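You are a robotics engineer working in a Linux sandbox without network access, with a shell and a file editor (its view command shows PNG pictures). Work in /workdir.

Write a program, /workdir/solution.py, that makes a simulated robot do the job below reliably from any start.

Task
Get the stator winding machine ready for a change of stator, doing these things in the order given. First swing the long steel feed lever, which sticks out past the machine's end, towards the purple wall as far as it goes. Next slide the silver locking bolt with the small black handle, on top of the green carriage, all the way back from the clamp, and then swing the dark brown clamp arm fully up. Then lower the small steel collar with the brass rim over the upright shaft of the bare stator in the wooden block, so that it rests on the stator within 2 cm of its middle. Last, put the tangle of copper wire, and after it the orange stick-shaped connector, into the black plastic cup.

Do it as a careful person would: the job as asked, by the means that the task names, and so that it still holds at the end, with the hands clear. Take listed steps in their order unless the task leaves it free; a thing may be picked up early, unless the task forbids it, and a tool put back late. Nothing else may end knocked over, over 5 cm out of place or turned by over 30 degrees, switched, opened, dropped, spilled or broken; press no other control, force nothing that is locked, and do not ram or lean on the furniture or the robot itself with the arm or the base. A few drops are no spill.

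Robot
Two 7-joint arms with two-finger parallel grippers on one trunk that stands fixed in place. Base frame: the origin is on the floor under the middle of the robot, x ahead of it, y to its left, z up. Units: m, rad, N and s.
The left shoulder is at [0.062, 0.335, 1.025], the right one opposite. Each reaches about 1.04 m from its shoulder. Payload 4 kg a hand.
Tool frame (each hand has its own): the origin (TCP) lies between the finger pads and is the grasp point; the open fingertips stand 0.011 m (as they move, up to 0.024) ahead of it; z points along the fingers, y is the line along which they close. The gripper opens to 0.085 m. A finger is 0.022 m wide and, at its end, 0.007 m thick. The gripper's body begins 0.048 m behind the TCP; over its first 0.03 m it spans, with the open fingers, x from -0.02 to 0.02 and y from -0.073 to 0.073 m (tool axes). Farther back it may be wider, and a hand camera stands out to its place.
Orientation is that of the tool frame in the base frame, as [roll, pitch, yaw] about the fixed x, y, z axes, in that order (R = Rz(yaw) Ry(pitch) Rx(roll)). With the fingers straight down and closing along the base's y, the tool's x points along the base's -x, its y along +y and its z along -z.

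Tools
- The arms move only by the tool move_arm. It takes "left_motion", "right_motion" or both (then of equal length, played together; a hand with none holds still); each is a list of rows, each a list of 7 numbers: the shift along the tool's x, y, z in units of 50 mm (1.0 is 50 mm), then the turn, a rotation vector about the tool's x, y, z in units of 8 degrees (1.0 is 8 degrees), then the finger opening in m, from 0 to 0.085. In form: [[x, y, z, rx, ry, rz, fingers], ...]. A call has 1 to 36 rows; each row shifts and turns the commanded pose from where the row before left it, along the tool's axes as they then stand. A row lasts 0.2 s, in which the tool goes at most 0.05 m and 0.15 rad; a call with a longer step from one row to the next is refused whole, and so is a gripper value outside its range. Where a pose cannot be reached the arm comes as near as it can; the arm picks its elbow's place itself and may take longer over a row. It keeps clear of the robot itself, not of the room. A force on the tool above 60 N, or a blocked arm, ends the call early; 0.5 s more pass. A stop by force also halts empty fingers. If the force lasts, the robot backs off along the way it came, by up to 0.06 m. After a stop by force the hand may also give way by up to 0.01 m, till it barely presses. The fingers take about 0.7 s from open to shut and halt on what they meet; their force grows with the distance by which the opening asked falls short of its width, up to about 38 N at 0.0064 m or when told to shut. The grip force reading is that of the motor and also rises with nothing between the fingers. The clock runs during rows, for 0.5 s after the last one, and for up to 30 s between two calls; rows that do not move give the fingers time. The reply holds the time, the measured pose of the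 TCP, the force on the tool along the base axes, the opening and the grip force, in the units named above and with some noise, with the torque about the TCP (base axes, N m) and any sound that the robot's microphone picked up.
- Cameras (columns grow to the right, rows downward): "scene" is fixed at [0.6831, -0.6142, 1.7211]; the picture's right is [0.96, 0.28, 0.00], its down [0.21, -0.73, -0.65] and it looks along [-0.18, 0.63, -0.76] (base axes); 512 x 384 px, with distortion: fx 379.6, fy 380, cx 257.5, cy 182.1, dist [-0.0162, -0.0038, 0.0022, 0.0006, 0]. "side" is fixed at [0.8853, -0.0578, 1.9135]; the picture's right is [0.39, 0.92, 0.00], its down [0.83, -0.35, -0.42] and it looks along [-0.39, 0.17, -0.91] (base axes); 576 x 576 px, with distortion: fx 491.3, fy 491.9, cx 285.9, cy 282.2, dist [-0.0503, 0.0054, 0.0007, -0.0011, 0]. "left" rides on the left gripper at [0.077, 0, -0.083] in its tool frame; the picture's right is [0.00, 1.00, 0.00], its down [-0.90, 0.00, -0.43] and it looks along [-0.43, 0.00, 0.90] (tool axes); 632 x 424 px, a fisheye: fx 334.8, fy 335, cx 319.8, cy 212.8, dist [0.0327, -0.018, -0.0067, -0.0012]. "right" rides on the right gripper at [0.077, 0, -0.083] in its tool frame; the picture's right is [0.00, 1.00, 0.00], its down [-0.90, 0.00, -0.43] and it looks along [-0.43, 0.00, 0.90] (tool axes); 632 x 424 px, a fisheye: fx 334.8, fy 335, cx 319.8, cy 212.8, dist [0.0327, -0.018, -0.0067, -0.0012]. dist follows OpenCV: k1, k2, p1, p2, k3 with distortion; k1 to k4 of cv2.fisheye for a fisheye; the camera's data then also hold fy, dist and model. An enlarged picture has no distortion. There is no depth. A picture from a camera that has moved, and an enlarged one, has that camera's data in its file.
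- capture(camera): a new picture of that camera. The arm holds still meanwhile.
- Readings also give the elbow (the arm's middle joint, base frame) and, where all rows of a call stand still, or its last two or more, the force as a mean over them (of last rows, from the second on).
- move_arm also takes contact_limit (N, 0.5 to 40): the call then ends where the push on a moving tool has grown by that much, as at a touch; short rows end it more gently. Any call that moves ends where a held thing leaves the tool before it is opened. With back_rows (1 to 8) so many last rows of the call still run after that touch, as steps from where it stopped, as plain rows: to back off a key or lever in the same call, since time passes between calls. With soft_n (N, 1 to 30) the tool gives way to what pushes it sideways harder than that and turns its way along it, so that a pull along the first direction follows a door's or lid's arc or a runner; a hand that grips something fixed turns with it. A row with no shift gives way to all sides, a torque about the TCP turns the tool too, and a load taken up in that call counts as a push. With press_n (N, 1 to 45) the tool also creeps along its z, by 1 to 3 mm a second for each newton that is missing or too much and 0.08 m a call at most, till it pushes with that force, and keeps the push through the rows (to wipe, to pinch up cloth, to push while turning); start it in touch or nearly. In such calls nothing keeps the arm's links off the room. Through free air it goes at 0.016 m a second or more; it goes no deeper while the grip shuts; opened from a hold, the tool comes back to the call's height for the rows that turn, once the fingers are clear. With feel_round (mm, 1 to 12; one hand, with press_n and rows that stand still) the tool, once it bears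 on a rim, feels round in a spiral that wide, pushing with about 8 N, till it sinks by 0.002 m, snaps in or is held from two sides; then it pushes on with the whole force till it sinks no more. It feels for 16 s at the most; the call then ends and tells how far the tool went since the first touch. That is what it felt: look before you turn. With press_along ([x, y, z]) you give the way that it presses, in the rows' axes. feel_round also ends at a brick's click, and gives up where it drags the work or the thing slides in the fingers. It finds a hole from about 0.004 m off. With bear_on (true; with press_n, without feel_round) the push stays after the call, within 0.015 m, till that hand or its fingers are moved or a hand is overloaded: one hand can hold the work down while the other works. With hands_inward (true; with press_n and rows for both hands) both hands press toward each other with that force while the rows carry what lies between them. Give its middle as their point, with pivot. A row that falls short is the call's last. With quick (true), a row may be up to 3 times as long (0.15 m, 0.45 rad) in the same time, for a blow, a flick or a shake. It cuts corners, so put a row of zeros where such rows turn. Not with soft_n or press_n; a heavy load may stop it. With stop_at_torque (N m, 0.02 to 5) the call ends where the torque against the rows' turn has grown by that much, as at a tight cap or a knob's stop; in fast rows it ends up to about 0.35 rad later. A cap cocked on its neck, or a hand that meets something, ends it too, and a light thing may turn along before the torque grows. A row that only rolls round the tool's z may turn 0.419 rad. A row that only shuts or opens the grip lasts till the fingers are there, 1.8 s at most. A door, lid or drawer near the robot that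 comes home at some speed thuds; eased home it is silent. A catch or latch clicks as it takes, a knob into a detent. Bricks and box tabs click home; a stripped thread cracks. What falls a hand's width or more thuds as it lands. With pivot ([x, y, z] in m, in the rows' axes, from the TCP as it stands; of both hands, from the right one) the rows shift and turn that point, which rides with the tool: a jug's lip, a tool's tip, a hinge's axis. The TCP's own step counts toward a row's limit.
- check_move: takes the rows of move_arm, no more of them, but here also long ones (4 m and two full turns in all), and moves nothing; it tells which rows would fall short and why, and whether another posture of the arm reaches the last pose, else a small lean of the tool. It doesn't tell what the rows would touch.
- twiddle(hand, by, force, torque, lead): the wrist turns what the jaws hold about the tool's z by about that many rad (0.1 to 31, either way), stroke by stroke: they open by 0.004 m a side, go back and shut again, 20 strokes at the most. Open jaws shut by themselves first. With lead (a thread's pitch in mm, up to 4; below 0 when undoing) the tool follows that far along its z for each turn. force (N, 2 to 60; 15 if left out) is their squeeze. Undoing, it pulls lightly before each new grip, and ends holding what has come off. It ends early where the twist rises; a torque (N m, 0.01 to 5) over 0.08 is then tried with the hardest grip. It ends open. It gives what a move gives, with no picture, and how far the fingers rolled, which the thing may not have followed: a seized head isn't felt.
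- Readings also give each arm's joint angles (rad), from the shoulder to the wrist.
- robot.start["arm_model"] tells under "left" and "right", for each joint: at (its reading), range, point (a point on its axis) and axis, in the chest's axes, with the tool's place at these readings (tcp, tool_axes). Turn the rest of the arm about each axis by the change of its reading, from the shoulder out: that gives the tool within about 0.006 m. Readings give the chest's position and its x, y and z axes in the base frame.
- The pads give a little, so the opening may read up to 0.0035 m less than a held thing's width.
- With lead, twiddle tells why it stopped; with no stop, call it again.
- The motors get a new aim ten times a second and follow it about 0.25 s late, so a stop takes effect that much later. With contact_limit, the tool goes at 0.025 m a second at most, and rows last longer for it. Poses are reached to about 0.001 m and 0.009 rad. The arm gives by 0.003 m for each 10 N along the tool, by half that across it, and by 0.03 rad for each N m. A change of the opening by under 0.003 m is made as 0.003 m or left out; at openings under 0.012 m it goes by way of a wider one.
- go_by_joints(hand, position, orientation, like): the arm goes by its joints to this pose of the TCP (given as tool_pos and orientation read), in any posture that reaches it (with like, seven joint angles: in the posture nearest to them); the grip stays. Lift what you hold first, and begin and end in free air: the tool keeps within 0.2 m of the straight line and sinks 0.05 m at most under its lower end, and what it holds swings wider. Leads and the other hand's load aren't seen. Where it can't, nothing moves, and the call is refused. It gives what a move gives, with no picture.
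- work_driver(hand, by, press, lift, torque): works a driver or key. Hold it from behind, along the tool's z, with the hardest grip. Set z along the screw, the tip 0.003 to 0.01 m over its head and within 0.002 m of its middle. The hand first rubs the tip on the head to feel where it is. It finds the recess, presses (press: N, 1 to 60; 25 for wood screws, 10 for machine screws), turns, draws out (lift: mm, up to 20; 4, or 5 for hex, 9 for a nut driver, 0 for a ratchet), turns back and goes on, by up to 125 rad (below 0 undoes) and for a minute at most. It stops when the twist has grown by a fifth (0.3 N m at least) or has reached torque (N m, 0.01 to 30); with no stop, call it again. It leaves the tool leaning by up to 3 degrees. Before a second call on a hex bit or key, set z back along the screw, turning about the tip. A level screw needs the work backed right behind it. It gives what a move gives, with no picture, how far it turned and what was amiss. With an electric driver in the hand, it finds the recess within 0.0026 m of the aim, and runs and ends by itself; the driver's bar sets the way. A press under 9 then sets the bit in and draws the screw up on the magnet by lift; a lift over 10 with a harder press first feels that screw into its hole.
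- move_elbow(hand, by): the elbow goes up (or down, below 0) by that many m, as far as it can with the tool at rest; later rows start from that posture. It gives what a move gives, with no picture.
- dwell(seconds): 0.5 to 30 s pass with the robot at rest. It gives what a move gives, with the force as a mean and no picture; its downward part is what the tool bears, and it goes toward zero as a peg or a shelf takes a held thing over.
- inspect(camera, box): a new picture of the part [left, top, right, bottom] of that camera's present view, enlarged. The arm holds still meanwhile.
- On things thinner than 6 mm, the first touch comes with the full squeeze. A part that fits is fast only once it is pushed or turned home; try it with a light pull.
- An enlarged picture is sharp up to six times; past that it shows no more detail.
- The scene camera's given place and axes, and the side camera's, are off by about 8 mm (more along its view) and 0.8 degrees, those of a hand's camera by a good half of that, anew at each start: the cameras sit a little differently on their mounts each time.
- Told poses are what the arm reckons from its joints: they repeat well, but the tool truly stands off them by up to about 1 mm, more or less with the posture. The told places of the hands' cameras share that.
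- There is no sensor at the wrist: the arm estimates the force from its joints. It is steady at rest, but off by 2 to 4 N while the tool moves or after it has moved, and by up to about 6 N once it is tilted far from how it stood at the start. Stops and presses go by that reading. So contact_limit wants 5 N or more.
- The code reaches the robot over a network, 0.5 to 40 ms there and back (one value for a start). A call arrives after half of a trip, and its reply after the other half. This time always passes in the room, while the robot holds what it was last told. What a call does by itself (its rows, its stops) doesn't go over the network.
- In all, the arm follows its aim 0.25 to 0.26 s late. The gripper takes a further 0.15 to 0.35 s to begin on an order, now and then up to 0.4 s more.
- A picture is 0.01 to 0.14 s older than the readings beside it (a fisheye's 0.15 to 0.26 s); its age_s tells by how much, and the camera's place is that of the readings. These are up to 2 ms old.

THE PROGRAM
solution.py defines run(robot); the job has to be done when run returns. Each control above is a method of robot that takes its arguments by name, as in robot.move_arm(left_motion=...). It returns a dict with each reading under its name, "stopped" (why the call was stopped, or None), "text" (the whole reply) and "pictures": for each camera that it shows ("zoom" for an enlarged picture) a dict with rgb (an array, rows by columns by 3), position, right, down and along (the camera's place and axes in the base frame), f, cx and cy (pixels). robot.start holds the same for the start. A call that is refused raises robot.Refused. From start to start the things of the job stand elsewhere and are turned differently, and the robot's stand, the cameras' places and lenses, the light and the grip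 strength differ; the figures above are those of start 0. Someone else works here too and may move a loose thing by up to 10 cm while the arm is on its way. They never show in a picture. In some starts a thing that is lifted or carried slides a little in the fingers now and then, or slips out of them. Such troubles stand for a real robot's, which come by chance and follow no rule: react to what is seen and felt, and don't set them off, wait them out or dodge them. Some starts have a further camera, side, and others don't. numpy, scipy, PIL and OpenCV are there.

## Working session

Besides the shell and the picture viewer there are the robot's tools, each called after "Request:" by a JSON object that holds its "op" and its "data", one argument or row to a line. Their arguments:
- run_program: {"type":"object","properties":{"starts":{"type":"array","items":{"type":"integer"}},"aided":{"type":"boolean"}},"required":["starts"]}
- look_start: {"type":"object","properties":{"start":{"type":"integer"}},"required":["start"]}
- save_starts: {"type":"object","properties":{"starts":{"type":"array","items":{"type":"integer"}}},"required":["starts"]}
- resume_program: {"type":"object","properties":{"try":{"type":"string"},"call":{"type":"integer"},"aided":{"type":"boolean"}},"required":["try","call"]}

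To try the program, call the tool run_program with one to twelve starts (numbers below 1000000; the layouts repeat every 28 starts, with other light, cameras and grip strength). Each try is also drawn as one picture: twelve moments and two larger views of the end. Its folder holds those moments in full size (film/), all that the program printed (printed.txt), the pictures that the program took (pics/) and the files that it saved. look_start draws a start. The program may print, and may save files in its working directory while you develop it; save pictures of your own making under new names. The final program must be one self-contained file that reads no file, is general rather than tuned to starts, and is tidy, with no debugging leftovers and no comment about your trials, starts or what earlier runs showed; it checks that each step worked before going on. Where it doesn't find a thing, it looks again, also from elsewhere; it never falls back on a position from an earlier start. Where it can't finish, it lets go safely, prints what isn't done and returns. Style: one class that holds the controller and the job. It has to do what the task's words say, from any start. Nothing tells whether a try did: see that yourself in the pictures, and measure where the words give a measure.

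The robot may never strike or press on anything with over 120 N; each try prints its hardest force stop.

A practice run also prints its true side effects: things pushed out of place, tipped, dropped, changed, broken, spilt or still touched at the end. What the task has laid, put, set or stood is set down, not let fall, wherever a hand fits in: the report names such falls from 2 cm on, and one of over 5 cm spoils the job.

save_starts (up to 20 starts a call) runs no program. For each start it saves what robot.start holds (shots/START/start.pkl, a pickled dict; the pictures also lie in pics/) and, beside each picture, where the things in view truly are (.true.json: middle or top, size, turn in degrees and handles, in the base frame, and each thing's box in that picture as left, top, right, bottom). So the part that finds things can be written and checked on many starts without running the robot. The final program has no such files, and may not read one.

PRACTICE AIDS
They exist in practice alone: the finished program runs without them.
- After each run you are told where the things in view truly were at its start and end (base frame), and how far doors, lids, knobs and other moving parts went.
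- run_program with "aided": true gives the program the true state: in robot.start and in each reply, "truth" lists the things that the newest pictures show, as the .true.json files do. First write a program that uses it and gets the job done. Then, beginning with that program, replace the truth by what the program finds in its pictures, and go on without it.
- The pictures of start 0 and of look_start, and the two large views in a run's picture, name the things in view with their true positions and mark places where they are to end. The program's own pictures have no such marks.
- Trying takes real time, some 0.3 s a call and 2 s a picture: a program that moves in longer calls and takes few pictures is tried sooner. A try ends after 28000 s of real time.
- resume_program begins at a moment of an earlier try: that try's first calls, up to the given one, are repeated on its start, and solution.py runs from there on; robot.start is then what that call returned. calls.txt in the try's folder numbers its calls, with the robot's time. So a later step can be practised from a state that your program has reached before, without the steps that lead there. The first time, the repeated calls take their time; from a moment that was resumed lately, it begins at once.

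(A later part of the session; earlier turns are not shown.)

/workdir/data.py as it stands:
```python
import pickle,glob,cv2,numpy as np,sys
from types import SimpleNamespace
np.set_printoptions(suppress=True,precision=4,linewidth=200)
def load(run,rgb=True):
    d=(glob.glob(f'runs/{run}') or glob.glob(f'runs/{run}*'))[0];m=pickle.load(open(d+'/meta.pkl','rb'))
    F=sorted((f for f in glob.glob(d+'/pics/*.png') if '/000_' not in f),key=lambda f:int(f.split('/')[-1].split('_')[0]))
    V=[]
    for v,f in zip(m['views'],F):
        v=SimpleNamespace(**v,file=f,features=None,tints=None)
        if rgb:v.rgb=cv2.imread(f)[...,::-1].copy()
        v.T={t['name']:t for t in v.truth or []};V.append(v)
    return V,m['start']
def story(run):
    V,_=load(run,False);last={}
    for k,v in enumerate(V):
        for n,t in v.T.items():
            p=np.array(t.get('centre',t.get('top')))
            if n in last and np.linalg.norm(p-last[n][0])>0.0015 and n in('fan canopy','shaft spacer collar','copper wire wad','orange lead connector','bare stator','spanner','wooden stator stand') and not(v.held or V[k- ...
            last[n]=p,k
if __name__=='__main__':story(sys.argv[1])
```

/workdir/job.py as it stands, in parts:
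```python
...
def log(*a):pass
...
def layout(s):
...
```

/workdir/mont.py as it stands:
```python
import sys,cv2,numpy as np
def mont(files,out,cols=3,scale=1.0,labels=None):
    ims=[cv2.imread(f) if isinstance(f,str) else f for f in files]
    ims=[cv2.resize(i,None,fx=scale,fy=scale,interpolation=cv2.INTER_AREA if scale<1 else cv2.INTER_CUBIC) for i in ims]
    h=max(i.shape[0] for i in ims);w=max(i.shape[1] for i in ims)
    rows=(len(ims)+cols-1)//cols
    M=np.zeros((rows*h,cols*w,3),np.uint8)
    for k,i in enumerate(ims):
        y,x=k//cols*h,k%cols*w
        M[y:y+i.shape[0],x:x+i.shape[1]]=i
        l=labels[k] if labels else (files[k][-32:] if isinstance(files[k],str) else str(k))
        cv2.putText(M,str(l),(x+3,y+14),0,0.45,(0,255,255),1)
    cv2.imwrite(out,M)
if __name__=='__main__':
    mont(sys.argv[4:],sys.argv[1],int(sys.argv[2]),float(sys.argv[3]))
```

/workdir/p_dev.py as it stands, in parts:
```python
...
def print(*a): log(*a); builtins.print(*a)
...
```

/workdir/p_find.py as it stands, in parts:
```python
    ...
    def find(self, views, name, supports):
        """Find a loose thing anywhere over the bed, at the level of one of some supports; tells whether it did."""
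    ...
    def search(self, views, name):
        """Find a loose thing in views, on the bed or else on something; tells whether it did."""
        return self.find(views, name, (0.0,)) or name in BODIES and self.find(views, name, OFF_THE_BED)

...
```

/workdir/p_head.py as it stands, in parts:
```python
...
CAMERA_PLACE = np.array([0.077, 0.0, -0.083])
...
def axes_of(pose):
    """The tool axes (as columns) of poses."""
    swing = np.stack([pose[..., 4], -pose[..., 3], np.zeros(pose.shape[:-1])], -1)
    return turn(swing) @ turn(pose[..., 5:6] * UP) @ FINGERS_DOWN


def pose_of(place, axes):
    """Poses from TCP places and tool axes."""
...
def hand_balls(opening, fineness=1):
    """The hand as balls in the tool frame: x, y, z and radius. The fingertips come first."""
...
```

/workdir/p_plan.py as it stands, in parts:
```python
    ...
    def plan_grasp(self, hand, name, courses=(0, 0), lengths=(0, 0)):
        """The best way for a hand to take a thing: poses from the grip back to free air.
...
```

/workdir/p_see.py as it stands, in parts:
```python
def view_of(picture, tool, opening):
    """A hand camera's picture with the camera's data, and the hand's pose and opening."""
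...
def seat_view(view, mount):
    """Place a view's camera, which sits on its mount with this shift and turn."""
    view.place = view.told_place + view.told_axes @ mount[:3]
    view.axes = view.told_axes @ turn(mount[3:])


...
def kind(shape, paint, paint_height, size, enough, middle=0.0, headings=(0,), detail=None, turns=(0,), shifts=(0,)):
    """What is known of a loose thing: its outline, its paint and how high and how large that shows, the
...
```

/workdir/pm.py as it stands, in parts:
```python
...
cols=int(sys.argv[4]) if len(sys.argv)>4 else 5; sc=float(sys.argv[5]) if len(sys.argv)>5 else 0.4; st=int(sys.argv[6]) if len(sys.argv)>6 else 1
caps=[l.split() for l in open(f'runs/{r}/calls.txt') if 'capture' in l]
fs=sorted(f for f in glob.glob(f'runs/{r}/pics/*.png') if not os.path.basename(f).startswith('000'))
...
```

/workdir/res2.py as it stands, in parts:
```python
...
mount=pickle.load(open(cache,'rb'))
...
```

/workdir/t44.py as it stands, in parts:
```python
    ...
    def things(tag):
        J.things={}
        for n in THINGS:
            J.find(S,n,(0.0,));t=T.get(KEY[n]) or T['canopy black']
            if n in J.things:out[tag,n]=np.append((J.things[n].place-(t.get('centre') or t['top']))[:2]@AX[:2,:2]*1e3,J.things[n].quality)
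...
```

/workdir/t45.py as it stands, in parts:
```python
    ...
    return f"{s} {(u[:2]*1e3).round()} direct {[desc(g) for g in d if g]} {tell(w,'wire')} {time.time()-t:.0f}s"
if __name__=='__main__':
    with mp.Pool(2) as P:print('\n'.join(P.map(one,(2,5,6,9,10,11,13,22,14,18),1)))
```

View /workdir/v/m.png

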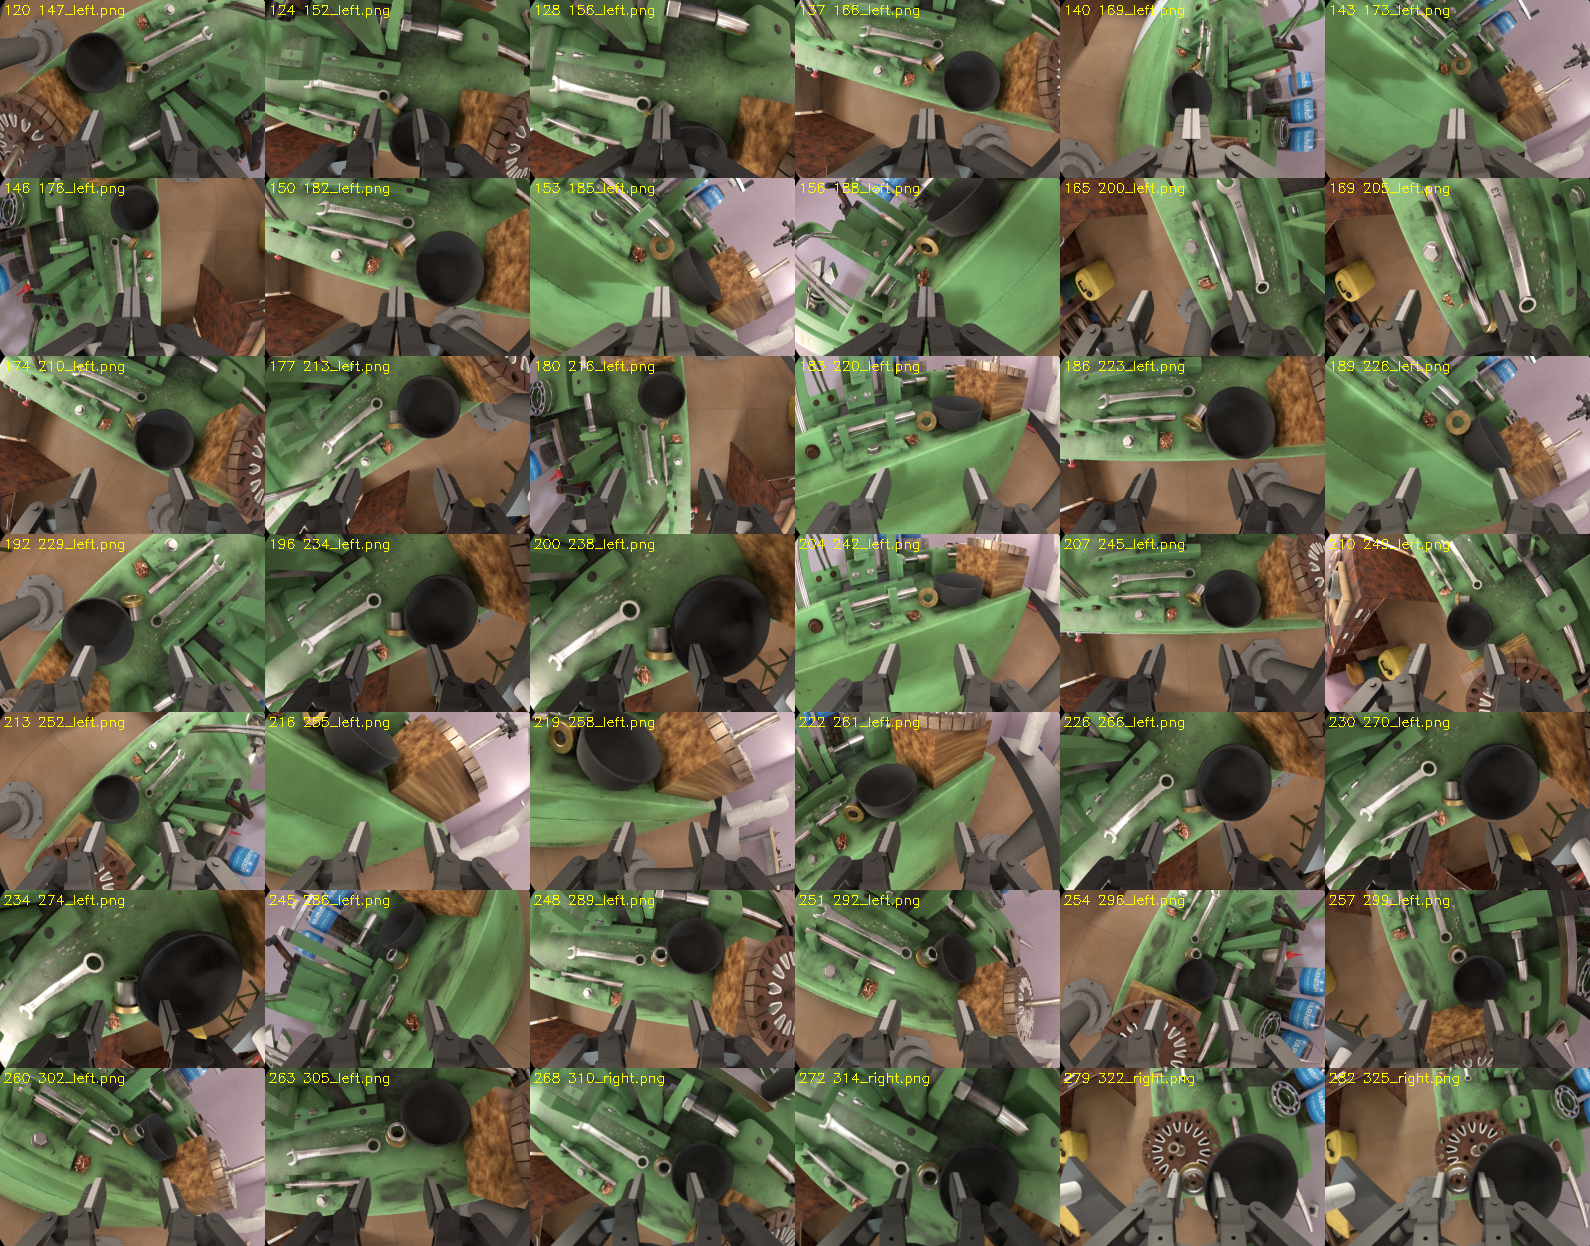

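```bash
cd /workdir && cat p_dev.py; cat res2.py; cat build.py; cat ed.py; grep -h -i "fingers\|grasp" runs/04[0-7]_*/log.txt | head -20
```

```text
import pickle, traceback, time, sys
import builtins
LOG = open('log.txt', 'w')
def log(*a): builtins.print(*a, file=LOG, flush=True)
def print(*a): log(*a); builtins.print(*a)
np.set_printoptions(suppress=True, precision=4, linewidth=200)
KEY = {'stator': 'wooden stator stand', 'cup': 'fan canopy', 'collar': 'shaft spacer collar', 'wire': 'copper wire wad', 'connector': 'orange lead connector'}


class Spy:
    def __init__(s, robot):
        s._r = robot; s.start = robot.start; s.Refused = robot.Refused; s.truth = {}; s.last = None; s.n = 0
        s.note(robot.start.get('truth'))
    def note(s, t):
        if isinstance(t, dict): t = t.get('things')
        s.last = t
        for x in t or []: s.truth[x['name']] = x
    def __getattr__(s, name):
        def call(**kw):
            try: r = getattr(s._r, name)(**kw)
            except s.Refused as e: log('REFUSED', name, e); raise
            s.n += 1
            if name == 'capture': s.note(r.get('truth'))
            if name in ('move_arm', 'go_by_joints'):
                h = kw.get('hand') or ('left' if 'left_motion' in kw else 'right')
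                odd = [k for k in r if ' ' in k and 'joint' not in k and 'chest' not in k and 'mean force' not in k and 'stop' not in k]
                log(f"  [{s.n}] t{r['time_s']:.0f} {h[0]} n{len(kw.get(h + '_motion', []))} {r[h + '_tool_pos']} F{r[h + '_ft_force']} o{r[h + '_opening']} g{r[h + '_gripper_force']} q{np.round(r[h + '_joint angles'], 1).tolist()}",
                      str(r['stopped'] or '')[:75], r.get('heard') or '', odd or '')
            elif r.get('heard'): log(f"  [{s.n}] {name}", r.get('heard'))
            return r
        return call


def brief(x):
    if isinstance(x, SimpleNamespace):
        if hasattr(x, 'cost'): return f"<{x.hand} {np.round(x.way[0], 3).tolist()} o{x.opening:.3f} gap{x.gap * 1e3:.1f} c{x.cost * 1e3:.1f} {x.act} {x.pull}>"
        if hasattr(x, 'quality'): return f"<{x.kind[:1]}{x.place} h{np.degrees(x.heading):.0f} q{x.quality:.2f}>"
    if isinstance(x, tuple): return ' '.join(map(brief, x))
    if isinstance(x, float): return f'{x:.4f}'
    if isinstance(x, np.ndarray) and x.ndim > 1: return 'ok'
    return str(x)


class Dev(StatorChange):
    views = []
    def snap(self, hand):
        v = super().snap(hand); self.views.append(v)
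        f = sys._getframe(1); tags = []
        while f and len(tags) < 4:
            if f.f_code.co_name[0] != '<' and f.f_code.co_name != 'traced': tags.append(f.f_code.co_name + (':' + f.f_locals['name'] if isinstance(f.f_locals.get('name'), str) else ''))
            f = f.f_back
        v.hand = hand; v.tag = tags; v.truth = self.robot.last; v.call = self.robot.n; v.held = self.held.name if self.held else None
        log(f"  [{self.robot.n}] snap {len(self.views) - 1} {hand} {tags[:3]}")
        return v
    def told(self, name):
        t = self.robot.truth.get(KEY.get(name)) or self.robot.truth.get({'lever': 'feed lever', 'bolt': 'clamp locking bolt', 'clamp': 'shaft clamp'}.get(name))
        if not t: return ''
        if name not in KEY: return f"TRUE {t['now']}"
        e = f" err{((self.things[name].place - t['centre']) * 1000).round(1)}" if name in self.things else ''
        return f"TRUE {t['centre']} yaw{t['yaw']} tilt{t['tilt']}{e}"
    def dump(self):
        pickle.dump(dict(views=[{k: x for k, x in vars(v).items() if k not in ('rgb', 'features', 'tints')} for v in self.views], mount=self.mount, machine=vars(self.machine),
                         start={k: x for k, x in self.robot.start.items() if k != 'pictures'}), open('meta.pkl', 'wb'))


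def trace(fn):
    def traced(self, *a, **kw):
        r = getattr(StatorChange, fn)(self, *a, **kw)
        name = next((x for x in a if isinstance(x, str) and x not in HANDS), '')
        if fn == 'fit_thing' and len(a[0]) > 1: return r
        log('*', fn, name, brief(r), brief(self.things.get(name, '')) if fn == 'find' else '', self.told(name) if fn in ('find', 'confirm', 'read_part') else '',
            (self.machine.origin, np.degrees(bearing(self.machine.axes[:, 0])).round(2)) if 'machine' in fn else '')
        return r
    setattr(Dev, fn, traced)
for fn in 'guess_machine fit_machine read_part find confirm fit_thing fit_rings plan_take watch slide grasp take holding sight_shaft thread_collar seat_collar collar_is_on put_back straddle'.split(): trace(fn)


def run(robot):
    job = Dev(Spy(robot))
    t = time.process_time()
    try:
        job.run()
    except Exception:
        print(traceback.format_exc())
    log('cpu', time.process_time() - t)
    job.dump()
# res2.py run 'statements' -> resume build for a run without meta.pkl (machine from shots, mounts from its pictures)
import sys,pickle,json,glob
from job import *
r=sys.argv[1];s=int(r.split('start')[1]);J=layout(s);cache=f'runs/{r}/mounts.pkl'
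def pics(r):
    out=[]
    for f in sorted(glob.glob(f'runs/{r}/pics/*.json'),key=lambda f:int(os.path.basename(f).split('_')[0])):
        h=f[:-5].split('_')[-1]
        if h not in HANDS:continue
        j=json.load(open(f));j['rgb']=cv2.imread(f[:-5]+'.png')[...,::-1].copy()
        A=Rotation.from_matrix(np.array([j['right'],j['down'],j['along']]).T@np.array([[0,1,0],[-0.903,0,-0.43],[-0.43,0,0.903]])).as_matrix()
        v=view_of(j,pose_of(np.array(j['position'])-A@CAMERA_PLACE,A),0.05);v.hand=h;v.file=f;seat_view(v,np.zeros(6));out.append(v)
        if len(out)>=22:break
    return out
if not os.path.exists(cache):
    J.mount={};J.albums={h:([],[]) for h in HANDS};V=pics(r)
    for h in HANDS:J.calibrate(h,[v for v in V if v.hand==h])
    pickle.dump(J.mount,open(cache,'wb'))
mount=pickle.load(open(cache,'rb'))
R=dict(machine={k:np.asarray(x).tolist() for k,x in vars(J.machine).items()},mount={h:x.tolist() for h,x in mount.items()},
       things={n:(t.place.tolist(),float(t.heading)) for n,t in J.things.items()},start={k:J.state[k] for k in('arm_model','chest position')})
print(R['mount'],R['things'])
os.system('python3 build.py dev')
open('solution.py','a').write(f'''

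R = {R!r}
def run(robot):
    S = robot.start
    spy = Spy(robot); spy.start = dict(S, **R['start'])
    job = Dev(spy)
    job.machine = SimpleNamespace(**{{k: np.array(x) for k, x in R['machine'].items()}})
    job.mount = {{h: np.array(x) for h, x in R['mount'].items()}}
    job.things = {{n: SimpleNamespace(kind=n, place=np.array(p), heading=h) for n, (p, h) in R['things'].items()}}
    job.first_seen = {{n: t.place for n, t in job.things.items()}}
    job.grip = {{h: S[h + '_opening'] for h in HANDS}}
    t = time.process_time(); builtins.print('origin', job.machine.origin)
    try:
        {sys.argv[2]}
    except Exception:
        print(traceback.format_exc())
    for hand in HANDS: job.rest(hand)
    log('cpu', time.process_time() - t)
    job.dump()
''')
import sys,os
mode=sys.argv[1]
parts=['p_head','p_see','p_init','p_plan','p_move']+(['p_find'] if os.path.exists('p_find.py') else [])+['p_job']
src=''.join(open(p+'.py').read() for p in parts)
if mode=='final':src+='\n\ndef run(robot):\n    StatorChange(robot).run()\n'
else:src+=f'\n\nMODE = {mode!r}\n'+open('p_dev.py').read()
compile(src,'solution.py','exec')
open(sys.argv[2] if len(sys.argv)>2 else 'solution.py','w').write(src)
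def sub(f,a,b):
    s=open(f).read();assert s.count(a)==1,(f,a,s.count(a));open(f,'w').write(s.replace(a,b))
def cut(f,a,z,b):
    """replace from a up to (not including) z"""
    s=open(f).read();assert s.count(a)==1,(f,a,s.count(a));i=s.index(a);j=s.index(z,i+1) if z else len(s);open(f,'w').write(s[:i]+b+s[j:])
    job.first_seen['collar'] = np.array([0.7634, 0.1273, 0.865]); job.lost_at['collar'] = job.first_seen['collar']; job.grip['left'] = 0.05; job.fingers('left', 0.05); job.fit_collar()
    job.first_seen['collar'] = np.array([0.7634, 0.1273, 0.865]); job.lost_at['collar'] = job.first_seen['collar']; job.grip['left'] = 0.05; job.fingers('left', 0.05); job.fit_collar()
    home = job.first_seen['collar'] = job.lost_at['collar'] = np.array([0.653, 0.159, 0.865]); job.grip['left'] = 0; P = pose_of(np.array([0.665, 0.17, 0.885]), leaning(np.arange(0.8, 2.0, 0.1), -0.55)); p = P[np.argmax(np.minimum(job.clearance(P, 0.025), 0.01) + np.minimum(job.reach('left', P), 0))]; log(p); job.move('left', [shifted(job.aim['left'], 0.08 * UP), shifted(p, 0.17 * UP)]); job.move('left', [shifted(p, -0.01 * UP)], contact_limit=8); job.fingers('left', 0.05); job.move('left', [shifted(p, 0.15 * UP)]); job.fit_collar()
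* grasp collar None   
* grasp collar None   
* grasp collar None   
* grasp collar None   
* grasp wire None   
* grasp connector None   
* grasp collar None   
* grasp wire None   
* grasp connector None   
* grasp collar None   
* grasp wire None   
* grasp connector None   
* grasp collar None   
* grasp wire None   
* grasp connector None   
* grasp collar None   
* grasp wire None   
```

```bash
cd /workdir && cat p_see.py
```

```text
def view_of(picture, tool, opening):
    """A hand camera's picture with the camera's data, and the hand's pose and opening."""
    told = Rotation.from_matrix(np.array([picture[key] for key in ("right", "down", "along")]).T).as_matrix()
    return SimpleNamespace(rgb=picture["rgb"], told_axes=told, told_place=np.array(picture["position"]),
                           focal=np.array([picture["f"], picture["fy"]]), dist=np.array(picture["dist"]),
                           centre=np.array([picture["cx"], picture["cy"]]), tool=tool, opening=opening,
                           features=None, tints=None)


def seat_view(view, mount):
    """Place a view's camera, which sits on its mount with this shift and turn."""
    view.place = view.told_place + view.told_axes @ mount[:3]
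    view.axes = view.told_axes @ turn(mount[3:])


def project(view, points):
    """The pixels at which a fisheye view shows points."""
    local = (points - view.place) @ view.axes
    out = np.hypot(local[..., :1], local[..., 1:2]) + 1e-9
    angle = np.minimum(np.arctan2(out, local[..., 2:]), 1.3)
    return local[..., :2] / out * angle * np.polyval([*view.dist[::-1], 1], angle ** 2) * view.focal + view.centre


def sight_lines(view, pixels):
    """The directions (camera frame) in which a fisheye view sees pixels."""
    flat = (pixels - view.centre) / view.focal
    out = angle = np.linalg.norm(flat, axis=-1, keepdims=True)
    for _ in range(6):
        angle = out / np.polyval([*view.dist[::-1], 1], angle ** 2)
    return np.concatenate([unit(flat) * np.sin(angle), np.cos(angle)], -1)


def features_of(view):
    """A view's small SIFT features, as sight lines and descriptors."""
    if view.features is None:
        keys, marks = cv2.SIFT_create(1500, contrastThreshold=0.012).detectAndCompute(
            cv2.cvtColor(view.rgb, cv2.COLOR_RGB2GRAY), None)
        small = [k for k, key in enumerate(keys) if key.size < 10]
        pixels = np.array([keys[k].pt for k in small]).reshape(-1, 2) - 0.25
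        marks = marks[small] if small else np.zeros((0, 128))
        view.features = sight_lines(view, pixels), np.sqrt(marks / marks.sum(1, keepdims=True))
    return view.features


def matches(first, second):
    """Pairs of sight lines along which two views see the same spots."""
    (lines, marks), (other_lines, other_marks) = features_of(first), features_of(second)
    if min(len(lines), len(other_lines)) < 2:
        return lines[:0], lines[:0]
    likeness = marks @ other_marks.T
    planes = unit(np.cross(second.place - first.place, lines @ first.axes.T))
    likeness[np.abs(planes @ second.axes @ other_lines.T) > 0.05] = 0
    partner = likeness.argmax(1)
    runner_up, best = np.partition(likeness, -2, axis=1)[:, -2:].T
    good = (likeness.argmax(0)[partner] == np.arange(len(lines))) & (best > 0.88) & (1 - best < 0.64 * (1 - runner_up))
    return lines[good], other_lines[partner[good]]


def fit_mount(views, pairs):
    """Seat a camera's views with the shift and turn on its mount that make pairs of them agree, and return those."""
    def misses(mount):
        for view in views:
            seat_view(view, mount)
        errors = [np.zeros(0)]
        for first, second, lines, other_lines in pairs:
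            base, rays, other_rays = second.place - first.place, lines @ first.axes.T, other_lines @ second.axes.T
            planes, other_planes = np.cross(base, rays), np.cross(base, other_rays)
            errors.append((planes * other_rays).sum(1) / np.sqrt((planes ** 2 + other_planes ** 2).sum(1)))
        return np.concatenate(errors)

    mount = np.zeros(6)
    for scale in np.geomspace(0.012, 0.0018, 12):
        errors = misses(mount)
        slopes = np.array([(misses(mount + 1e-5 * step) - errors) / 1e-5 for step in np.eye(6)])
        weighted = slopes / (1 + (errors / scale) ** 2) / 0.003 ** 2
        mount -= np.linalg.solve(weighted @ slopes.T + np.diag(MOUNT_SPREAD ** -2),
                                 weighted @ errors + mount / MOUNT_SPREAD ** 2)
    misses(mount)
    return mount


def balanced_tints(rgb):
    """Two hues and the brightness (all logarithmic) of a picture, balanced on the machine's green."""
    shades = np.log(cv2.GaussianBlur(rgb.astype(np.float32), (0, 0), 0.6) + 8)
    tints = np.dstack([shades[..., :2] - shades[..., 1:], shades.max(2)])
    green = tints[tints[..., 1] - tints[..., 0] > 0.35]
    if len(green) > 5000:
        tints += MACHINE_GREEN - np.median(green, 0)
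    return tints


def tints_at(view, pixels):
    """A view's tints at pixels; NaN where the hand is in the way."""
    if view.tints is None:
        view.tints = balanced_tints(view.rgb)
        balls = hand_balls(view.opening, 3)
        balls = balls[(balls[:, 2] > -0.085) & (balls[:, 3] < 0.022)]
        middles = view.tool[:3] + balls[:, :3] @ axes_of(view.tool).T
        sizes = view.focal[0] * (balls[:, 3] + 0.001) / np.linalg.norm(middles - view.place, axis=1)
        for pixel, size in zip(project(view, middles), sizes):
            cv2.circle(view.tints, np.round(pixel).astype(int).tolist(), int(size) + 1, (np.nan,) * 3, -1)
    return cv2.remap(view.tints, pixels.astype(np.float32), None, cv2.INTER_LINEAR, borderValue=(np.nan,) * 3)


def likeness(tints, paint):
    """How much tints look like a paint, from 0 to 1."""
    middle, spread = np.array(PAINTS[paint], np.float32)
    return 1 / (1 + (((tints - middle) / spread) ** 2).sum(-1) ** 2)


def stroke(corners, count, tube=0.0):
    """Samples of an outline through corners: place, direction and the radius of a tube round it.
    Seen from the camera, the inside lies to the left."""
    corners = np.asarray(corners, float)
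    spans = np.diff(corners, axis=0)
    places = corners[:-1, None] + ((np.arange(count) + 0.5) / count)[:, None] * spans[:, None]
    return np.column_stack([places.reshape(-1, 3), np.repeat(unit(spans), count, 0), np.full(len(spans) * count, tube)])


def rod(start, end, radius, count=8):
    return stroke([start, end, start], count, radius)


def ring(middle, radius, count=24, tube=0.0):
    """Samples of a level circle; with a radius below zero its inside and outside change places."""
    angles = np.arange(count) * 2 * np.pi / count
    return np.column_stack([middle + radius * level(angles), level(angles + np.pi / 2), np.full(count, tube)])


def oval(length, width, height):
    return stroke(level(np.linspace(0, 2 * np.pi, 25)) * [length / 2, width / 2, 0] + height * UP, 1)


def slab(length, width, height, count):
    """Samples of a level rectangle about the origin."""
    corners = np.array([[1, 1, 1], [-1, 1, 1], [-1, -1, 1], [1, -1, 1], [1, 1, 1]])
    return stroke(corners * [length / 2, width / 2, height], count)


def placed(shape, place, axes=np.eye(3)):
    """A shape, which is a list of strokes with their paints, turned and then shifted."""
    return [(inside, outside, np.hstack([samples[:, :3] @ axes.T + place, samples[:, 3:6] @ axes.T, samples[:, 6:]]))
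            for inside, outside, samples in shape]


def contrasts(view, shape, places, axes, reach):
    """How well each sample of a shape stands out in a view, for several places and turns of it.
    The picture is probed up to reach pixels to both sides of the outline."""
    samples = np.vstack([part[2] for part in shape])
    turned = np.swapaxes(axes, 1, 2)
    middles = places[:, None] + samples[:, :3] @ turned
    sights = middles - view.place
    outward = unit(np.cross(sights, samples[:, 3:6] @ turned))
    pixels = 1.2 + (reach - 1.2) * (np.arange(len(samples)) * 0.618 % 1)
    aside = np.linalg.norm(sights, axis=-1) / view.focal[0] * pixels
    tube = samples[:, 6]
    inner, outer = (tints_at(view, project(view, middles + offset[..., None] * outward))
                    for offset in (np.where(tube > 0, np.maximum(tube - aside, 0), -aside), tube + aside))
    ends = np.cumsum([len(part[2]) for part in shape])[:-1]
    values = []
    for (inside, outside, _), within, without in zip(shape, np.split(inner, ends, 1), np.split(outer, ends, 1)):
        if inside:
            values.append(likeness(within, inside) - likeness(without, inside))
        elif outside:
            values.append(likeness(without, outside) - likeness(within, outside))
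        else:
            step = np.linalg.norm((within - without) * [2, 2, 1], axis=-1)
            values.append(step / (step + 0.35))
    return np.hstack(values)


def showing(views, shape, places, axes, reach):
    """How well each view shows a shape, for several places and turns of it."""
    values = np.array([contrasts(view, shape, places, axes, reach) for view in views])
    return np.nansum(values, -1) / np.maximum(np.isfinite(values).sum(-1), 0.7 * values.shape[-1])


def better_half(values):
    """The mean over the better half of the views (two at least), as a thing may be hidden in the others."""
    return np.sort(values, 0)[-max(2, len(values) // 2):].mean(0)


def climb(score, start, steps, reaches):
    """Better a few numbers by a pattern search, with shorter steps as the probes' reach shrinks."""
    moves = grid(*[(0, -1, 1) if step else (0,) for step in steps]) * steps
    moves = moves[np.count_nonzero(moves, 1) <= 2]
    best = np.array(start, float)
    for stage, reach in enumerate(reaches):
        for _ in range(6):
            options = best + moves / 2 ** stage
            choice = np.argmax(score(options, reach))
            best = options[choice]
            if choice == 0:
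                break
    return best


def lever_shape(angle):
    plate = np.column_stack([LEVER_PLATE, np.full(5, 0.0835)])
    bar = np.outer([0.09, 0.29], level(LEVER_IN)) + LEVER_HEIGHT * UP
    nuts = np.vstack([ring([0, 0, 0.086], 0.0135, 16), ring([0.0355, 0.066, 0.086], 0.0085, 12)])
    return placed([(None, "green", np.vstack([stroke(plate[:3], 10), stroke(plate[3:], 10)])), ("brown", None, nuts),
                   (None, None, rod(*bar, 0.0105, 16))], 0, turn((angle - LEVER_IN) * UP))


def bed_shape():
    """The parts of the machine that don't move."""
    (front, _), (back, side) = BED
    screws = ((0.2408, 0.133, 0.024), (0.3305, 0.133, 0.024), (0.2405, 0.017, 0.024), (0.1085, 0.075, 0.08))
    return [("green", None, stroke([(0.4, side, 0), (front, side, 0), (front, back, 0)], 10)),
            (None, "green", np.vstack([rod((0.137, 0.075, 0.057), (0.165, 0.075, 0.057), 0.01, 6),
                                       rod((0.245, 0.2265, 0.033), (0.372, 0.2265, 0.033), 0.0042, 12),
                                       ring([0.32, 0.254, 0.011], 0.009, 10),
                                       *[ring(screw, 0.0033, 10) for screw in screws]]))]


def bolt_shape(slide):
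    peg = BOLT_PEG - [slide, 0, 0]
    return [(None, None, np.vstack([rod(peg - 0.017 * UP, peg + 0.006 * UP, 0.005),
                                    rod(peg + [0, 0, -0.024], peg + [0.08, 0, -0.024], 0.0055)])),
            ("black", None, rod(peg - 0.017 * UP, peg + 0.006 * UP, 0.0045))]


def clamp_shape(angle):
    knob = clamp_peg(angle)
    peg = rod(knob - [0, 0.028, 0], knob + [0, 0.009, 0], 0.0055)
    hinge = np.array([CLAMP_HINGE[0], 0.1085, CLAMP_HINGE[2]])
    return [(None, None, peg), ("black", None, peg), (None, "green", rod(hinge, hinge + knob - CLAMP_HINGE, 0.005))]


def collar_shape(outside):
    top, rim = (COLLAR_HEIGHT / 2 - 0.0004) * UP, (RIM_HEIGHT - COLLAR_HEIGHT / 2) * UP
    return [("brass", None, ring(rim, RIM_RADIUS, 32)), (None, outside, ring(rim, RIM_RADIUS + 0.0003, 32)),
            ("steel", None, np.vstack([ring(top, 0.0122, 32), ring(top, -0.008, 32)]))]


def fallen_body_shape():
    top = (COLLAR_HEIGHT - RIM_HEIGHT / 2) * UP
    outline = np.vstack([rod(0.01 * UP, top, COLLAR_RADIUS, 6), ring(top, COLLAR_RADIUS, 8)])
    return placed([(None, None, outline), (None, "green", outline)], 0, turn([0, FALLEN_TILT, 0]))


def fallen_collar_shape():
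    rim = np.vstack([ring(0 * UP, radius, 20, 0.0032) for radius in (0.0135, -0.0135)])
    return placed([("brass", None, rim)], 0, turn([0, FALLEN_TILT, 0])) + fallen_body_shape()[:1]


def held_collar_shape():
    shape = collar_shape("brown")
    return shape + [(None, None, shape[-1][2])]


def shaft_shape():
    return [(None, None, np.vstack([ring(0 * UP, SHAFT_RADIUS), ring(0 * UP, 0.004)]))]


def stator_shape():
    liners = (STATOR_FACE + 0.002) * UP
    return [("brown", None, ring(STATOR_FACE * UP, STATOR_RADIUS, 40)),
            ("white", None, np.vstack([ring(liners, 0.0538, 37), ring(liners, -0.0348, 37)])),
            *placed(shaft_shape(), SHAFT_TOP * UP)]


def stand_shape():
    edges = np.vstack([slab(*STAND_SIZE, 10), slab(*STAND_SIZE[:2], 0, 6)])
    return [(None, None, edges), (None, "green", edges)]


def cup_shape():
    rim = ring(CUP_HEIGHT * UP, CUP_RADIUS + 0.0007, 36)
    return [("black", None, rim), (None, "green", rim)]


def wire_shape():
    inner, outer = oval(0.0244, 0.0164, 0.002), oval(0.0296, 0.019, 0.0015)
    return placed([("copper", None, np.vstack([inner, outer])), (None, None, outer)], 0, turn(-0.4 * UP))


def connector_shape():
    ends = [stroke([[x, -y, 0], [x, y, 0]], 4) for x, y in ((0.0275, 0.005), (-0.0275, -0.005))]
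    return [("orange", None, np.vstack([rod([-0.026, 0, 0], [0.026, 0, 0], 0.006, 12), *ends]))]


def connector_ends_shape():
    ends = [stroke([[x, -y, 0], [x, y, 0]], 8, 0.0055) for x, y in ((0.0225, 0.004), (-0.0225, -0.004))]
    return [("orange", None, np.vstack(ends)), ("black", None, rod([-0.037, 0, 0], [-0.029, 0, 0], 0.0035, 6))]


def kind(shape, paint, paint_height, size, enough, middle=0.0, headings=(0,), detail=None, turns=(0,), shifts=(0,)):
    """What is known of a loose thing: its outline, its paint and how high and how large that shows, the
    least fit that convinces, the height of its middle, the headings to try, and a detail that then tells
    by which of some turns and shifts along its heading the fit is off."""
    return SimpleNamespace(shape=shape, paint=paint, paint_height=paint_height, size=size, enough=enough,
                           middle=middle, headings=np.radians(headings), detail=detail,
                           variants=grid(np.radians(turns), shifts))


KINDS = {
    "stator": kind(stator_shape(), "brown", STATOR_FACE, 0.04, 0.3, detail=stand_shape(), turns=range(180)),
    "cup": kind(cup_shape(), "black", 0.03, 0.025, 0.3),
    "collar": kind(collar_shape("green"), "brass", RIM_HEIGHT, 0.011, 0.35, COLLAR_HEIGHT / 2),
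    "fallen collar": kind(fallen_collar_shape(), "brass", RIM_RADIUS, 0.012, 0.36, RIM_RADIUS,
                          range(0, 360, 15), fallen_body_shape(), (0, 180)),
    "connector": kind(connector_shape(), "orange", CONNECTOR_RADIUS, 0.009, 0.48, CONNECTOR_RADIUS,
                      range(0, 180, 15), connector_ends_shape(), (0, 180), np.linspace(-0.024, 0.024, 33)),
    "wire": kind(wire_shape(), "copper", 0.007, 0.007, 0.44, WIRE_SIZE[2] / 2, range(0, 180, 20)),
}

# The machine's moving parts: the hand that works each, where to look, its outline, its settings and its far stop.
PARTS = {
    "lever": SimpleNamespace(hand="right", spot=(-0.05, 0.02, 0.1), shape_at=lever_shape,
                             settings=np.radians(np.arange(140, 216, 0.5)), stop=LEVER_OUT, slack=0.03),
    "bolt": SimpleNamespace(hand="left", spot=(0.25, 0.12, 0.2), shape_at=bolt_shape,
                            settings=np.arange(-0.003, 0.06, 0.001), stop=BOLT_TRAVEL, slack=0.004),
    "clamp": SimpleNamespace(hand="left", spot=(0.28, 0.13, 0.21), shape_at=clamp_shape,
                             settings=np.radians(np.arange(4, 131, 1.5)), stop=CLAMP_UP, slack=0.11),
}
```

```bash
cd /workdir && cat > /tmp/w.py <<'E'
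import glob,re,collections
D=collections.defaultdict(list)
for f in sorted(glob.glob('runs/0[3-5]*/log.txt')):
    L=open(f).read().split('\n');kind={};plan=None
    for i,l in enumerate(L):
        m=re.search(r'\* find (\w+) True <(\w)',l)
        if m:kind[m[1]]=m[2]
        if l.startswith('* plan_take'):plan=l
        m=re.match(r'\* grasp (\w+)',l)
        if m and plan and ' o0' in plan:
            j=i-1;prev=[x for x in L[i-3:i] if ' n3 ' in x]
            if not prev:continue
            a=prev[-1]
            g=float(re.search(r' g([\d.]+)',a)[1])
            if g<15 and len(prev)>1:a=prev[-2]
            o=float(re.search(r' o([\d.]+)',a)[1]);po=float(re.search(r' o([\d.]+)',plan)[1])
            D[m[1]+kind.get(m[1],'')].append((round(o*1000,1),round(po*1000),f.split('/')[1]))
for k,v in D.items():
    v.sort();print(k,len(v),[x[:2] for x in v[:6]],v[len(v)//2],v[-8:])
E
python3 /tmp/w.py; ls shots | tr '\n' ' '; cat job.py
```

```text
connectorc 28 [(12.7, 23), (12.7, 24), (12.7, 25), (12.7, 27), (12.9, 24), (12.9, 24)] (13.2, 21, '037_start67') [(13.2, 29, '037_start62'), (13.2, 29, '045_start87'), (13.3, 24, '045_start88'), (13.3, 26, '046_start17'), (13.3, 27, '045_start80'), (13.3, 28, '037_start70'), (13.3, 28, '037_start78'), (13.3, 29, '037_start65')]
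collarc 30 [(23.0, 36), (23.1, 36), (23.1, 36), (23.1, 36), (23.1, 36), (23.1, 36)] (23.2, 36, '045_start89') [(24.7, 36, '045_start80'), (24.8, 33, '045_start90'), (24.8, 36, '037_start66'), (24.8, 36, '037_start66'), (24.8, 36, '045_start81'), (24.8, 36, '045_start82'), (24.8, 36, '045_start85'), (24.8, 36, '045_start87')]
wirew 24 [(21.2, 41), (21.5, 30), (21.6, 33), (21.6, 33), (21.6, 38), (21.7, 33)] (22.1, 31, '045_start83') [(28.0, 48, '037_start67'), (31.1, 49, '037_start78'), (31.3, 45, '037_start65'), (31.5, 45, '045_start88'), (31.6, 44, '045_start85'), (31.7, 45, '037_start60'), (31.9, 43, '045_start81'), (32.0, 45, '037_start58')]
collarf 2 [(22.8, 47), (31.2, 45)] (31.2, 45, '044_start70') [(22.8, 47, '050_start96'), (31.2, 45, '044_start70')]
0 1 10 11 12 13 14 15 16 17 18 19 2 20 21 22 23 24 25 26 27 28 29 3 30 31 32 33 34 35 36 37 38 39 4 5 6 7 8 9 93 96 97 import os
exec(''.join(open(p+'.py').read() for p in ['p_head','p_see','p_init','p_plan','p_move','p_find']))
from data import *
from mont import mont
import env
from env import RUNS,origin,AX,crop,orth,cload
def log(*a):pass
def blank():
    J=StatorChange.__new__(StatorChange);J.machine=SimpleNamespace(lever=LEVER_IN,bolt=0.0,clamp=CLAMP_DOWN);J.things={};J.held=None;J.shunned=[];J.first_seen={};J.lost_at={};return J
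def draw(v,shape,place,axes,X=None,size=0.1,n=240):
    X=place if X is None else X
    im=crop(v,X,size,n);d=unit(X-v.place);a=unit(np.cross(v.axes[:,1],d));b=np.cross(d,a)
    for _,_,s in placed(shape,place,axes):
        P=s[:,:3]+s[:,6:]*unit(np.cross(s[:,:3]-v.place,s[:,3:6]));r=P-v.place;r=r*(np.linalg.norm(X-v.place)/(r@d))[:,None]
        for p in np.stack([r@a,r@b],1)/size*(n-1)+(n-1)/2:cv2.circle(im,tuple(np.round(p*16).astype(int).tolist()),12,(0,255,255),-1,cv2.LINE_AA,4)
    return im
import re,functools
NEW=sorted(d[5:] for d in glob.glob('runs/0*') if d[5:8]>='025' and os.path.exists(d+'/meta.pkl'))
KEY={'stator':'wooden stator stand','cup':'fan canopy','collar':'shaft spacer collar','wire':'copper wire wad','connector':'orange lead connector'}
@functools.lru_cache(2)
def mload(r):
    V,S=load(r+'/');m=pickle.load(open(f'runs/{r}/meta.pkl','rb'));J=blank();J.machine=SimpleNamespace(**m['machine']);J.state=S;J.mount=m['mount']
    J.arms={h:J.read_arm(h) for h in HANDS}
    for v in V:seat_view(v,m['mount'][v.hand])
    return V,J
def layout(s):
    S=pickle.load(open(f'shots/{s}/start.pkl','rb'));import json
    T={}
    for f in glob.glob(f'shots/{s}/pics/*.true.json'):
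        d=json.load(open(f));d=d['things'] if isinstance(d,dict) else d
        for t in d:T[t['name']]=t
    J=blank();J.state=S;J.arms={h:J.read_arm(h) for h in HANDS};J.aim={h:J.measured(h) for h in HANDS};J.grip=dict.fromkeys(HANDS,0.05)
    J.machine=SimpleNamespace(origin=np.array(T['feed lever']['pivot'][:2]+[0.85]),axes=AX,lever=LEVER_OUT,bolt=BOLT_TRAVEL,clamp=CLAMP_UP)
    for n,k in KEY.items():
        t=T.get(k) or T['canopy black'];p=np.array(t.get('centre') or t['top']);p[2]=0.85+KINDS[n].middle
        J.things[n]=SimpleNamespace(kind=n,place=p,heading=np.radians(t['yaw']+(90 if n=='connector' else 0)))
    return J
def nearest(J,pose,opening,spare=(),n=4):
    balls=hand_balls(opening);P=pose[:3]+balls[:,:3]@axes_of(pose).T;g=J.free_space(P,spare,0.007*(balls[:,3]<0.005))-balls[:,3]
    for k in np.argsort(g)[:n]:print('  gap %.1f'%(g[k]*1e3),'ball',np.round(balls[k]*1e3),'at',np.round(J.to_machine(P[k])*1e3))
```

Request:
{"op": "save_starts", "data": {
  "starts": [151]
}}

```text
shots/151: start.pkl, pics/000_scene.true.json, pics/000_right.true.json, pics/000_left.true.json, pics/000_side.true.json
```

```bash
cd /workdir && python3 res2.py 061_start151 'print(S["left_opening"], S["right_opening"], S["left_tool_pos"], S["left_orientation"]); return' && cat > t70.py <<'E'
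import sys,json
from job import *
r='061_start151';J=layout(151);mount=pickle.load(open(f'runs/{r}/mounts.pkl','rb'))
caps=[int(l.split()[0]) for l in open(f'runs/{r}/calls.txt') if 'capture' in l]
fs=sorted((f for f in glob.glob(f'runs/{r}/pics/*.json') if not os.path.basename(f).startswith('000')),key=lambda f:int(os.path.basename(f).split('_')[0]))
def view(c,o=0.05):
    f=fs[caps.index(c)];h=f[:-5].split('_')[-1]
    j=json.load(open(f));j['rgb']=cv2.imread(f[:-5]+'.png')[...,::-1].copy()
    A=Rotation.from_matrix(np.array([j['right'],j['down'],j['along']]).T@np.array([[0,1,0],[-0.903,0,-0.43],[-0.43,0,0.903]])).as_matrix()
    v=view_of(j,pose_of(np.array(j['position'])-A@CAMERA_PLACE,A),o);seat_view(v,mount[h]);return v
if __name__=='__main__':
  np.set_printoptions(suppress=True,precision=4)
  print(J.things['cup'],J.things['collar'])
  for cs in [(102,105,108,111),(114,117,120),(137,140,143,146),(150,153,156),(174,177,180,183),(186,189,192),(204,207,210,213),(226,),(230,),(234,),(245,248,251,254),(257,260,263)]:
    V=[view(c) for c in cs];a=J.find(V,'cup',(0.0,));c=J.things['cup'];b=J.find(V,'collar',(0.0,));k=J.things['collar']
    print(cs,a,c.place,round(c.quality,2),b,k.kind,k.place,round(np.degrees(k.heading)),round(getattr(k,'quality',0),2))
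E
OMP_NUM_THREADS=1 python3 t70.py
```

```text
{'left': [0.0009963821376478973, -0.0008229500759004076, 0.007771224180489674, -0.0017570931897635171, 0.002931767228811502, -0.002493744949447828], 'right': [-7.774618478932868e-05, 0.0017949687358617353, -0.0032280542825410875, 0.003114798042081575, -0.005486022543348691, 0.0070239663796699495]} {'stator': ([0.513, 0.004, 0.85], 0.7853981633974483), 'cup': ([0.601, 0.127, 0.85], -0.7853981633974483), 'collar': ([0.665, 0.099, 0.865], -0.7853981633974483), 'wire': ([0.653, 0.214, 0.8554999999999999], -0.7853981633974483), 'connector': ([0.538, -0.167, 0.8564999999999999], 0.7853981633974483)}
namespace(kind='cup', place=array([0.601, 0.127, 0.85 ]), heading=np.float64(-0.7853981633974483)) namespace(kind='collar', place=array([0.665, 0.099, 0.865]), heading=np.float64(-0.7853981633974483))
(102, 105, 108, 111) True [0.5969 0.1269 0.85  ] 1.92 True fallen collar [0.6603 0.136  0.867 ] 277 1.37
(114, 117, 120) True [0.5964 0.1271 0.85  ] 1.59 True fallen collar [0.659  0.1297 0.867 ] 281 1.03
(137, 140, 143, 146) True [0.5975 0.1269 0.85  ] 2.02 True fallen collar [0.657  0.1677 0.867 ] 281 1.21
(150, 153, 156) True [0.5981 0.1282 0.85  ] 1.34 True fallen collar [0.656 0.175 0.867] 277 1.19
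(174, 177, 180, 183) True [0.5968 0.127  0.85  ] 1.94 True fallen collar [0.6443 0.1689 0.867 ] 281 1.34
(186, 189, 192) True [0.5971 0.1273 0.85  ] 1.73 True fallen collar [0.6425 0.169  0.867 ] 280 1.12
(204, 207, 210, 213) True [0.5972 0.1271 0.85  ] 2.06 True fallen collar [0.6423 0.1699 0.867 ] 260 1.11
(226,) True [0.5979 0.127  0.85  ] 1.61 True fallen collar [0.6408 0.1714 0.867 ] 278 1.07
(230,) True [0.5981 0.1269 0.85  ] 1.45 False fallen collar [0.6408 0.1714 0.867 ] 278 1.07
(234,) True [0.5982 0.1267 0.85  ] 1.19 False fallen collar [0.6408 0.1714 0.867 ] 278 1.07
(245, 248, 251, 254) True [0.6453 0.0527 0.85  ] 1.86 True collar [0.6674 0.1054 0.865 ] 0 1.63
(257, 260, 263) True [0.6456 0.053  0.85  ] 1.75 True collar [0.667  0.1056 0.865 ] 0 1.82
```

```bash
cd /workdir && cat > t71.py <<'E'
from t70 import *
np.set_printoptions(suppress=True,precision=4)
for c in (196,200,226,230,234):print(c,view(c).tool)
J.things['collar']=SimpleNamespace(kind='fallen collar',place=np.array([0.6408,0.1714,0.867]),heading=np.radians(278))
J.first_seen['collar']=np.array([0.665,0.099,0.865])
for x in (0.601,0.597):
  J.things['cup'].place=np.array([x,0.127,0.85])
  p=J.plan_grasp('left','collar');print(p and (p.way[0],p.way[2],p.opening,p.gap,p.cost))
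  if p:
    for o in (p.opening,0.034):
      b=hand_balls(o);P=p.way[0,:3]+b[:,:3]@axes_of(p.way[0]).T
      r=np.linalg.norm((P-J.things['cup'].place)[:,:2],axis=1);k=np.argsort(r)[:4];print(o,np.column_stack([r[k],P[k,2]-0.85,b[k,3]]))
E
OMP_NUM_THREADS=1 python3 t71.py
```

```text
196 [ 0.6431  0.1653  0.9622  0.037  -0.1466 -1.3133]
200 [ 0.6433  0.1632  0.9079  0.0441 -0.1486 -1.3143]
226 [ 0.6448  0.1675  0.9628  0.0151 -0.1511 -1.4781]
230 [ 0.641   0.1575  0.9608 -0.0194  0.0781 -1.332 ]
234 [ 0.6417  0.1578  0.9082 -0.0165  0.0676 -1.3315]
(array([ 0.6434,  0.1519,  0.8785,  0.0356, -0.1457, -1.3312]), array([ 0.6409,  0.1621,  0.9066,  0.0356, -0.1457, -1.3312]), np.float64(0.04682680995238944), np.float64(0.0020003890052437785), np.float64(0.01179482249211546))
0.04682680995238944 [[0.0118 0.0586 0.0075]
 [0.0118 0.0586 0.0075]
 [0.0145 0.0536 0.0075]
 [0.0151 0.0737 0.0075]]
0.034 [[0.0122 0.0569 0.0075]
 [0.0122 0.0569 0.0075]
 [0.0136 0.0714 0.0075]
 [0.0173 0.0859 0.0075]]
(array([ 0.6437,  0.1497,  0.8777,  0.0356, -0.1457, -1.3312]), array([ 0.641 ,  0.161 ,  0.9053,  0.0356, -0.1457, -1.3312]), np.float64(0.04682680995238943), np.float64(0.00033130062669515636), np.float64(0.01729820582614868))
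0.04682680995238943 [[0.0086 0.0577 0.0075]
 [0.0086 0.0577 0.0075]
 [0.0109 0.0729 0.0075]
 [0.0145 0.088  0.0075]]
0.034 [[0.0106 0.0706 0.0075]
 [0.0115 0.0561 0.0075]
 [0.0115 0.0561 0.0075]
 [0.013  0.0851 0.0075]]
```

Request:
{"op": "resume_program", "data": {
  "try": "061_start151",
  "call": 236
}}

```text
start 151: the program ran to its end; ended at 597 s after 0 calls; force stops 0; side effects: shaft collar tipped; canopy black is still touched; shaft collar is still touched; picture: runs/063_start151/film.png
truly, at the start (base frame, m): feed lever middle [0.529, -0.178, 0.932], turned to 56.0 degrees (shut 0.0, open 56.0); clamp locking bolt middle [0.806, 0.159, 1.04], slid to 0.055 (shut 0.0, open 0.055); shaft clamp middle [0.843, 0.208, 1.025], turned to -0.0 degrees (shut 0.0, open 115.0); shaft spacer collar middle [0.665, 0.099, 0.865], turned -45.0 degrees; bare stator middle [0.513, 0.004, 0.981], turned -45.0 degrees; copper wire wad middle [0.653, 0.214, 0.855], turned -45.0 degrees; canopy black top [0.601, 0.127, 0.854], turned -45.0 degrees; orange lead connector middle [0.538, -0.167, 0.856], turned -45.0 degrees; wooden stator stand middle [0.513, 0.004, 0.9], turned 45.0 degrees; fan canopy middle [0.601, 0.127, 0.87], turned -45.0 degrees
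truly, at the end (base frame, m): feed lever middle [0.603, -0.264, 0.932], turned to -0.0 degrees (shut 0.0, open 56.0); clamp locking bolt middle [0.717, 0.071, 1.04], slid to 0.0 (shut 0.0, open 0.055); shaft clamp middle [0.758, 0.122, 1.045], turned to 115.0 degrees (shut 0.0, open 115.0); shaft spacer collar middle [0.647, 0.158, 0.866], turned -169.0 degrees; bare stator middle [0.513, 0.004, 0.981], turned -45.0 degrees; copper wire wad middle [0.653, 0.214, 0.855], turned -45.0 degrees; canopy black top [0.595, 0.135, 0.855], turned -61.0 degrees; orange lead connector middle [0.538, -0.167, 0.856], turned -45.0 degrees; fan canopy middle [0.595, 0.135, 0.871], turned -61.0 degrees; spanner middle [0.737, 0.192, 0.854], turned 45.0 degrees; stator slide middle [0.781, 0.092, 0.912], slid to -0.0 (shut 0.0, open 0.07); wooden stator stand middle [0.513, 0.004, 0.9], turned 45.0 degrees; open ball bearing middle [0.764, -0.116, 0.928], turned -45.0 degrees; machine oil bottle middle [0.912, 0.028, 0.917], turned -45.0 degrees; open ball bearing middle [0.764, -0.116, 0.948], turned -25.0 degrees; sealed varnish bottle middle [0.889, -0.139, 0.985], turned -126.0 degrees
truly, parts that move: feed lever turns from 0 (shut) to 56 (open) degrees: 56 at the start, -0 to 56 on the way, -0 at the end; clamp locking bolt slides from 0 (shut) to 55 (open) mm: 55 at the start, -0 to 55 on the way, 0 at the end; shaft clamp turns from 0 (shut) to 115 (open) degrees: -0 at the start, -0 to 115 on the way, 115 at the end; stator slide slides from 0 (shut) to 70 (open) mm: 70 at the start, -0 to 70 on the way, -0 at the end; winding flyer turns from 0 (shut) to 360 (open) degrees: 0 at the start, 0 to 0 on the way, 0 at the end
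origin [ 0.647 -0.152  0.85 ]
0.0347 0.0499 [0.6437, 0.1471, 0.8814] [3.133, 0.07, -1.335]
```

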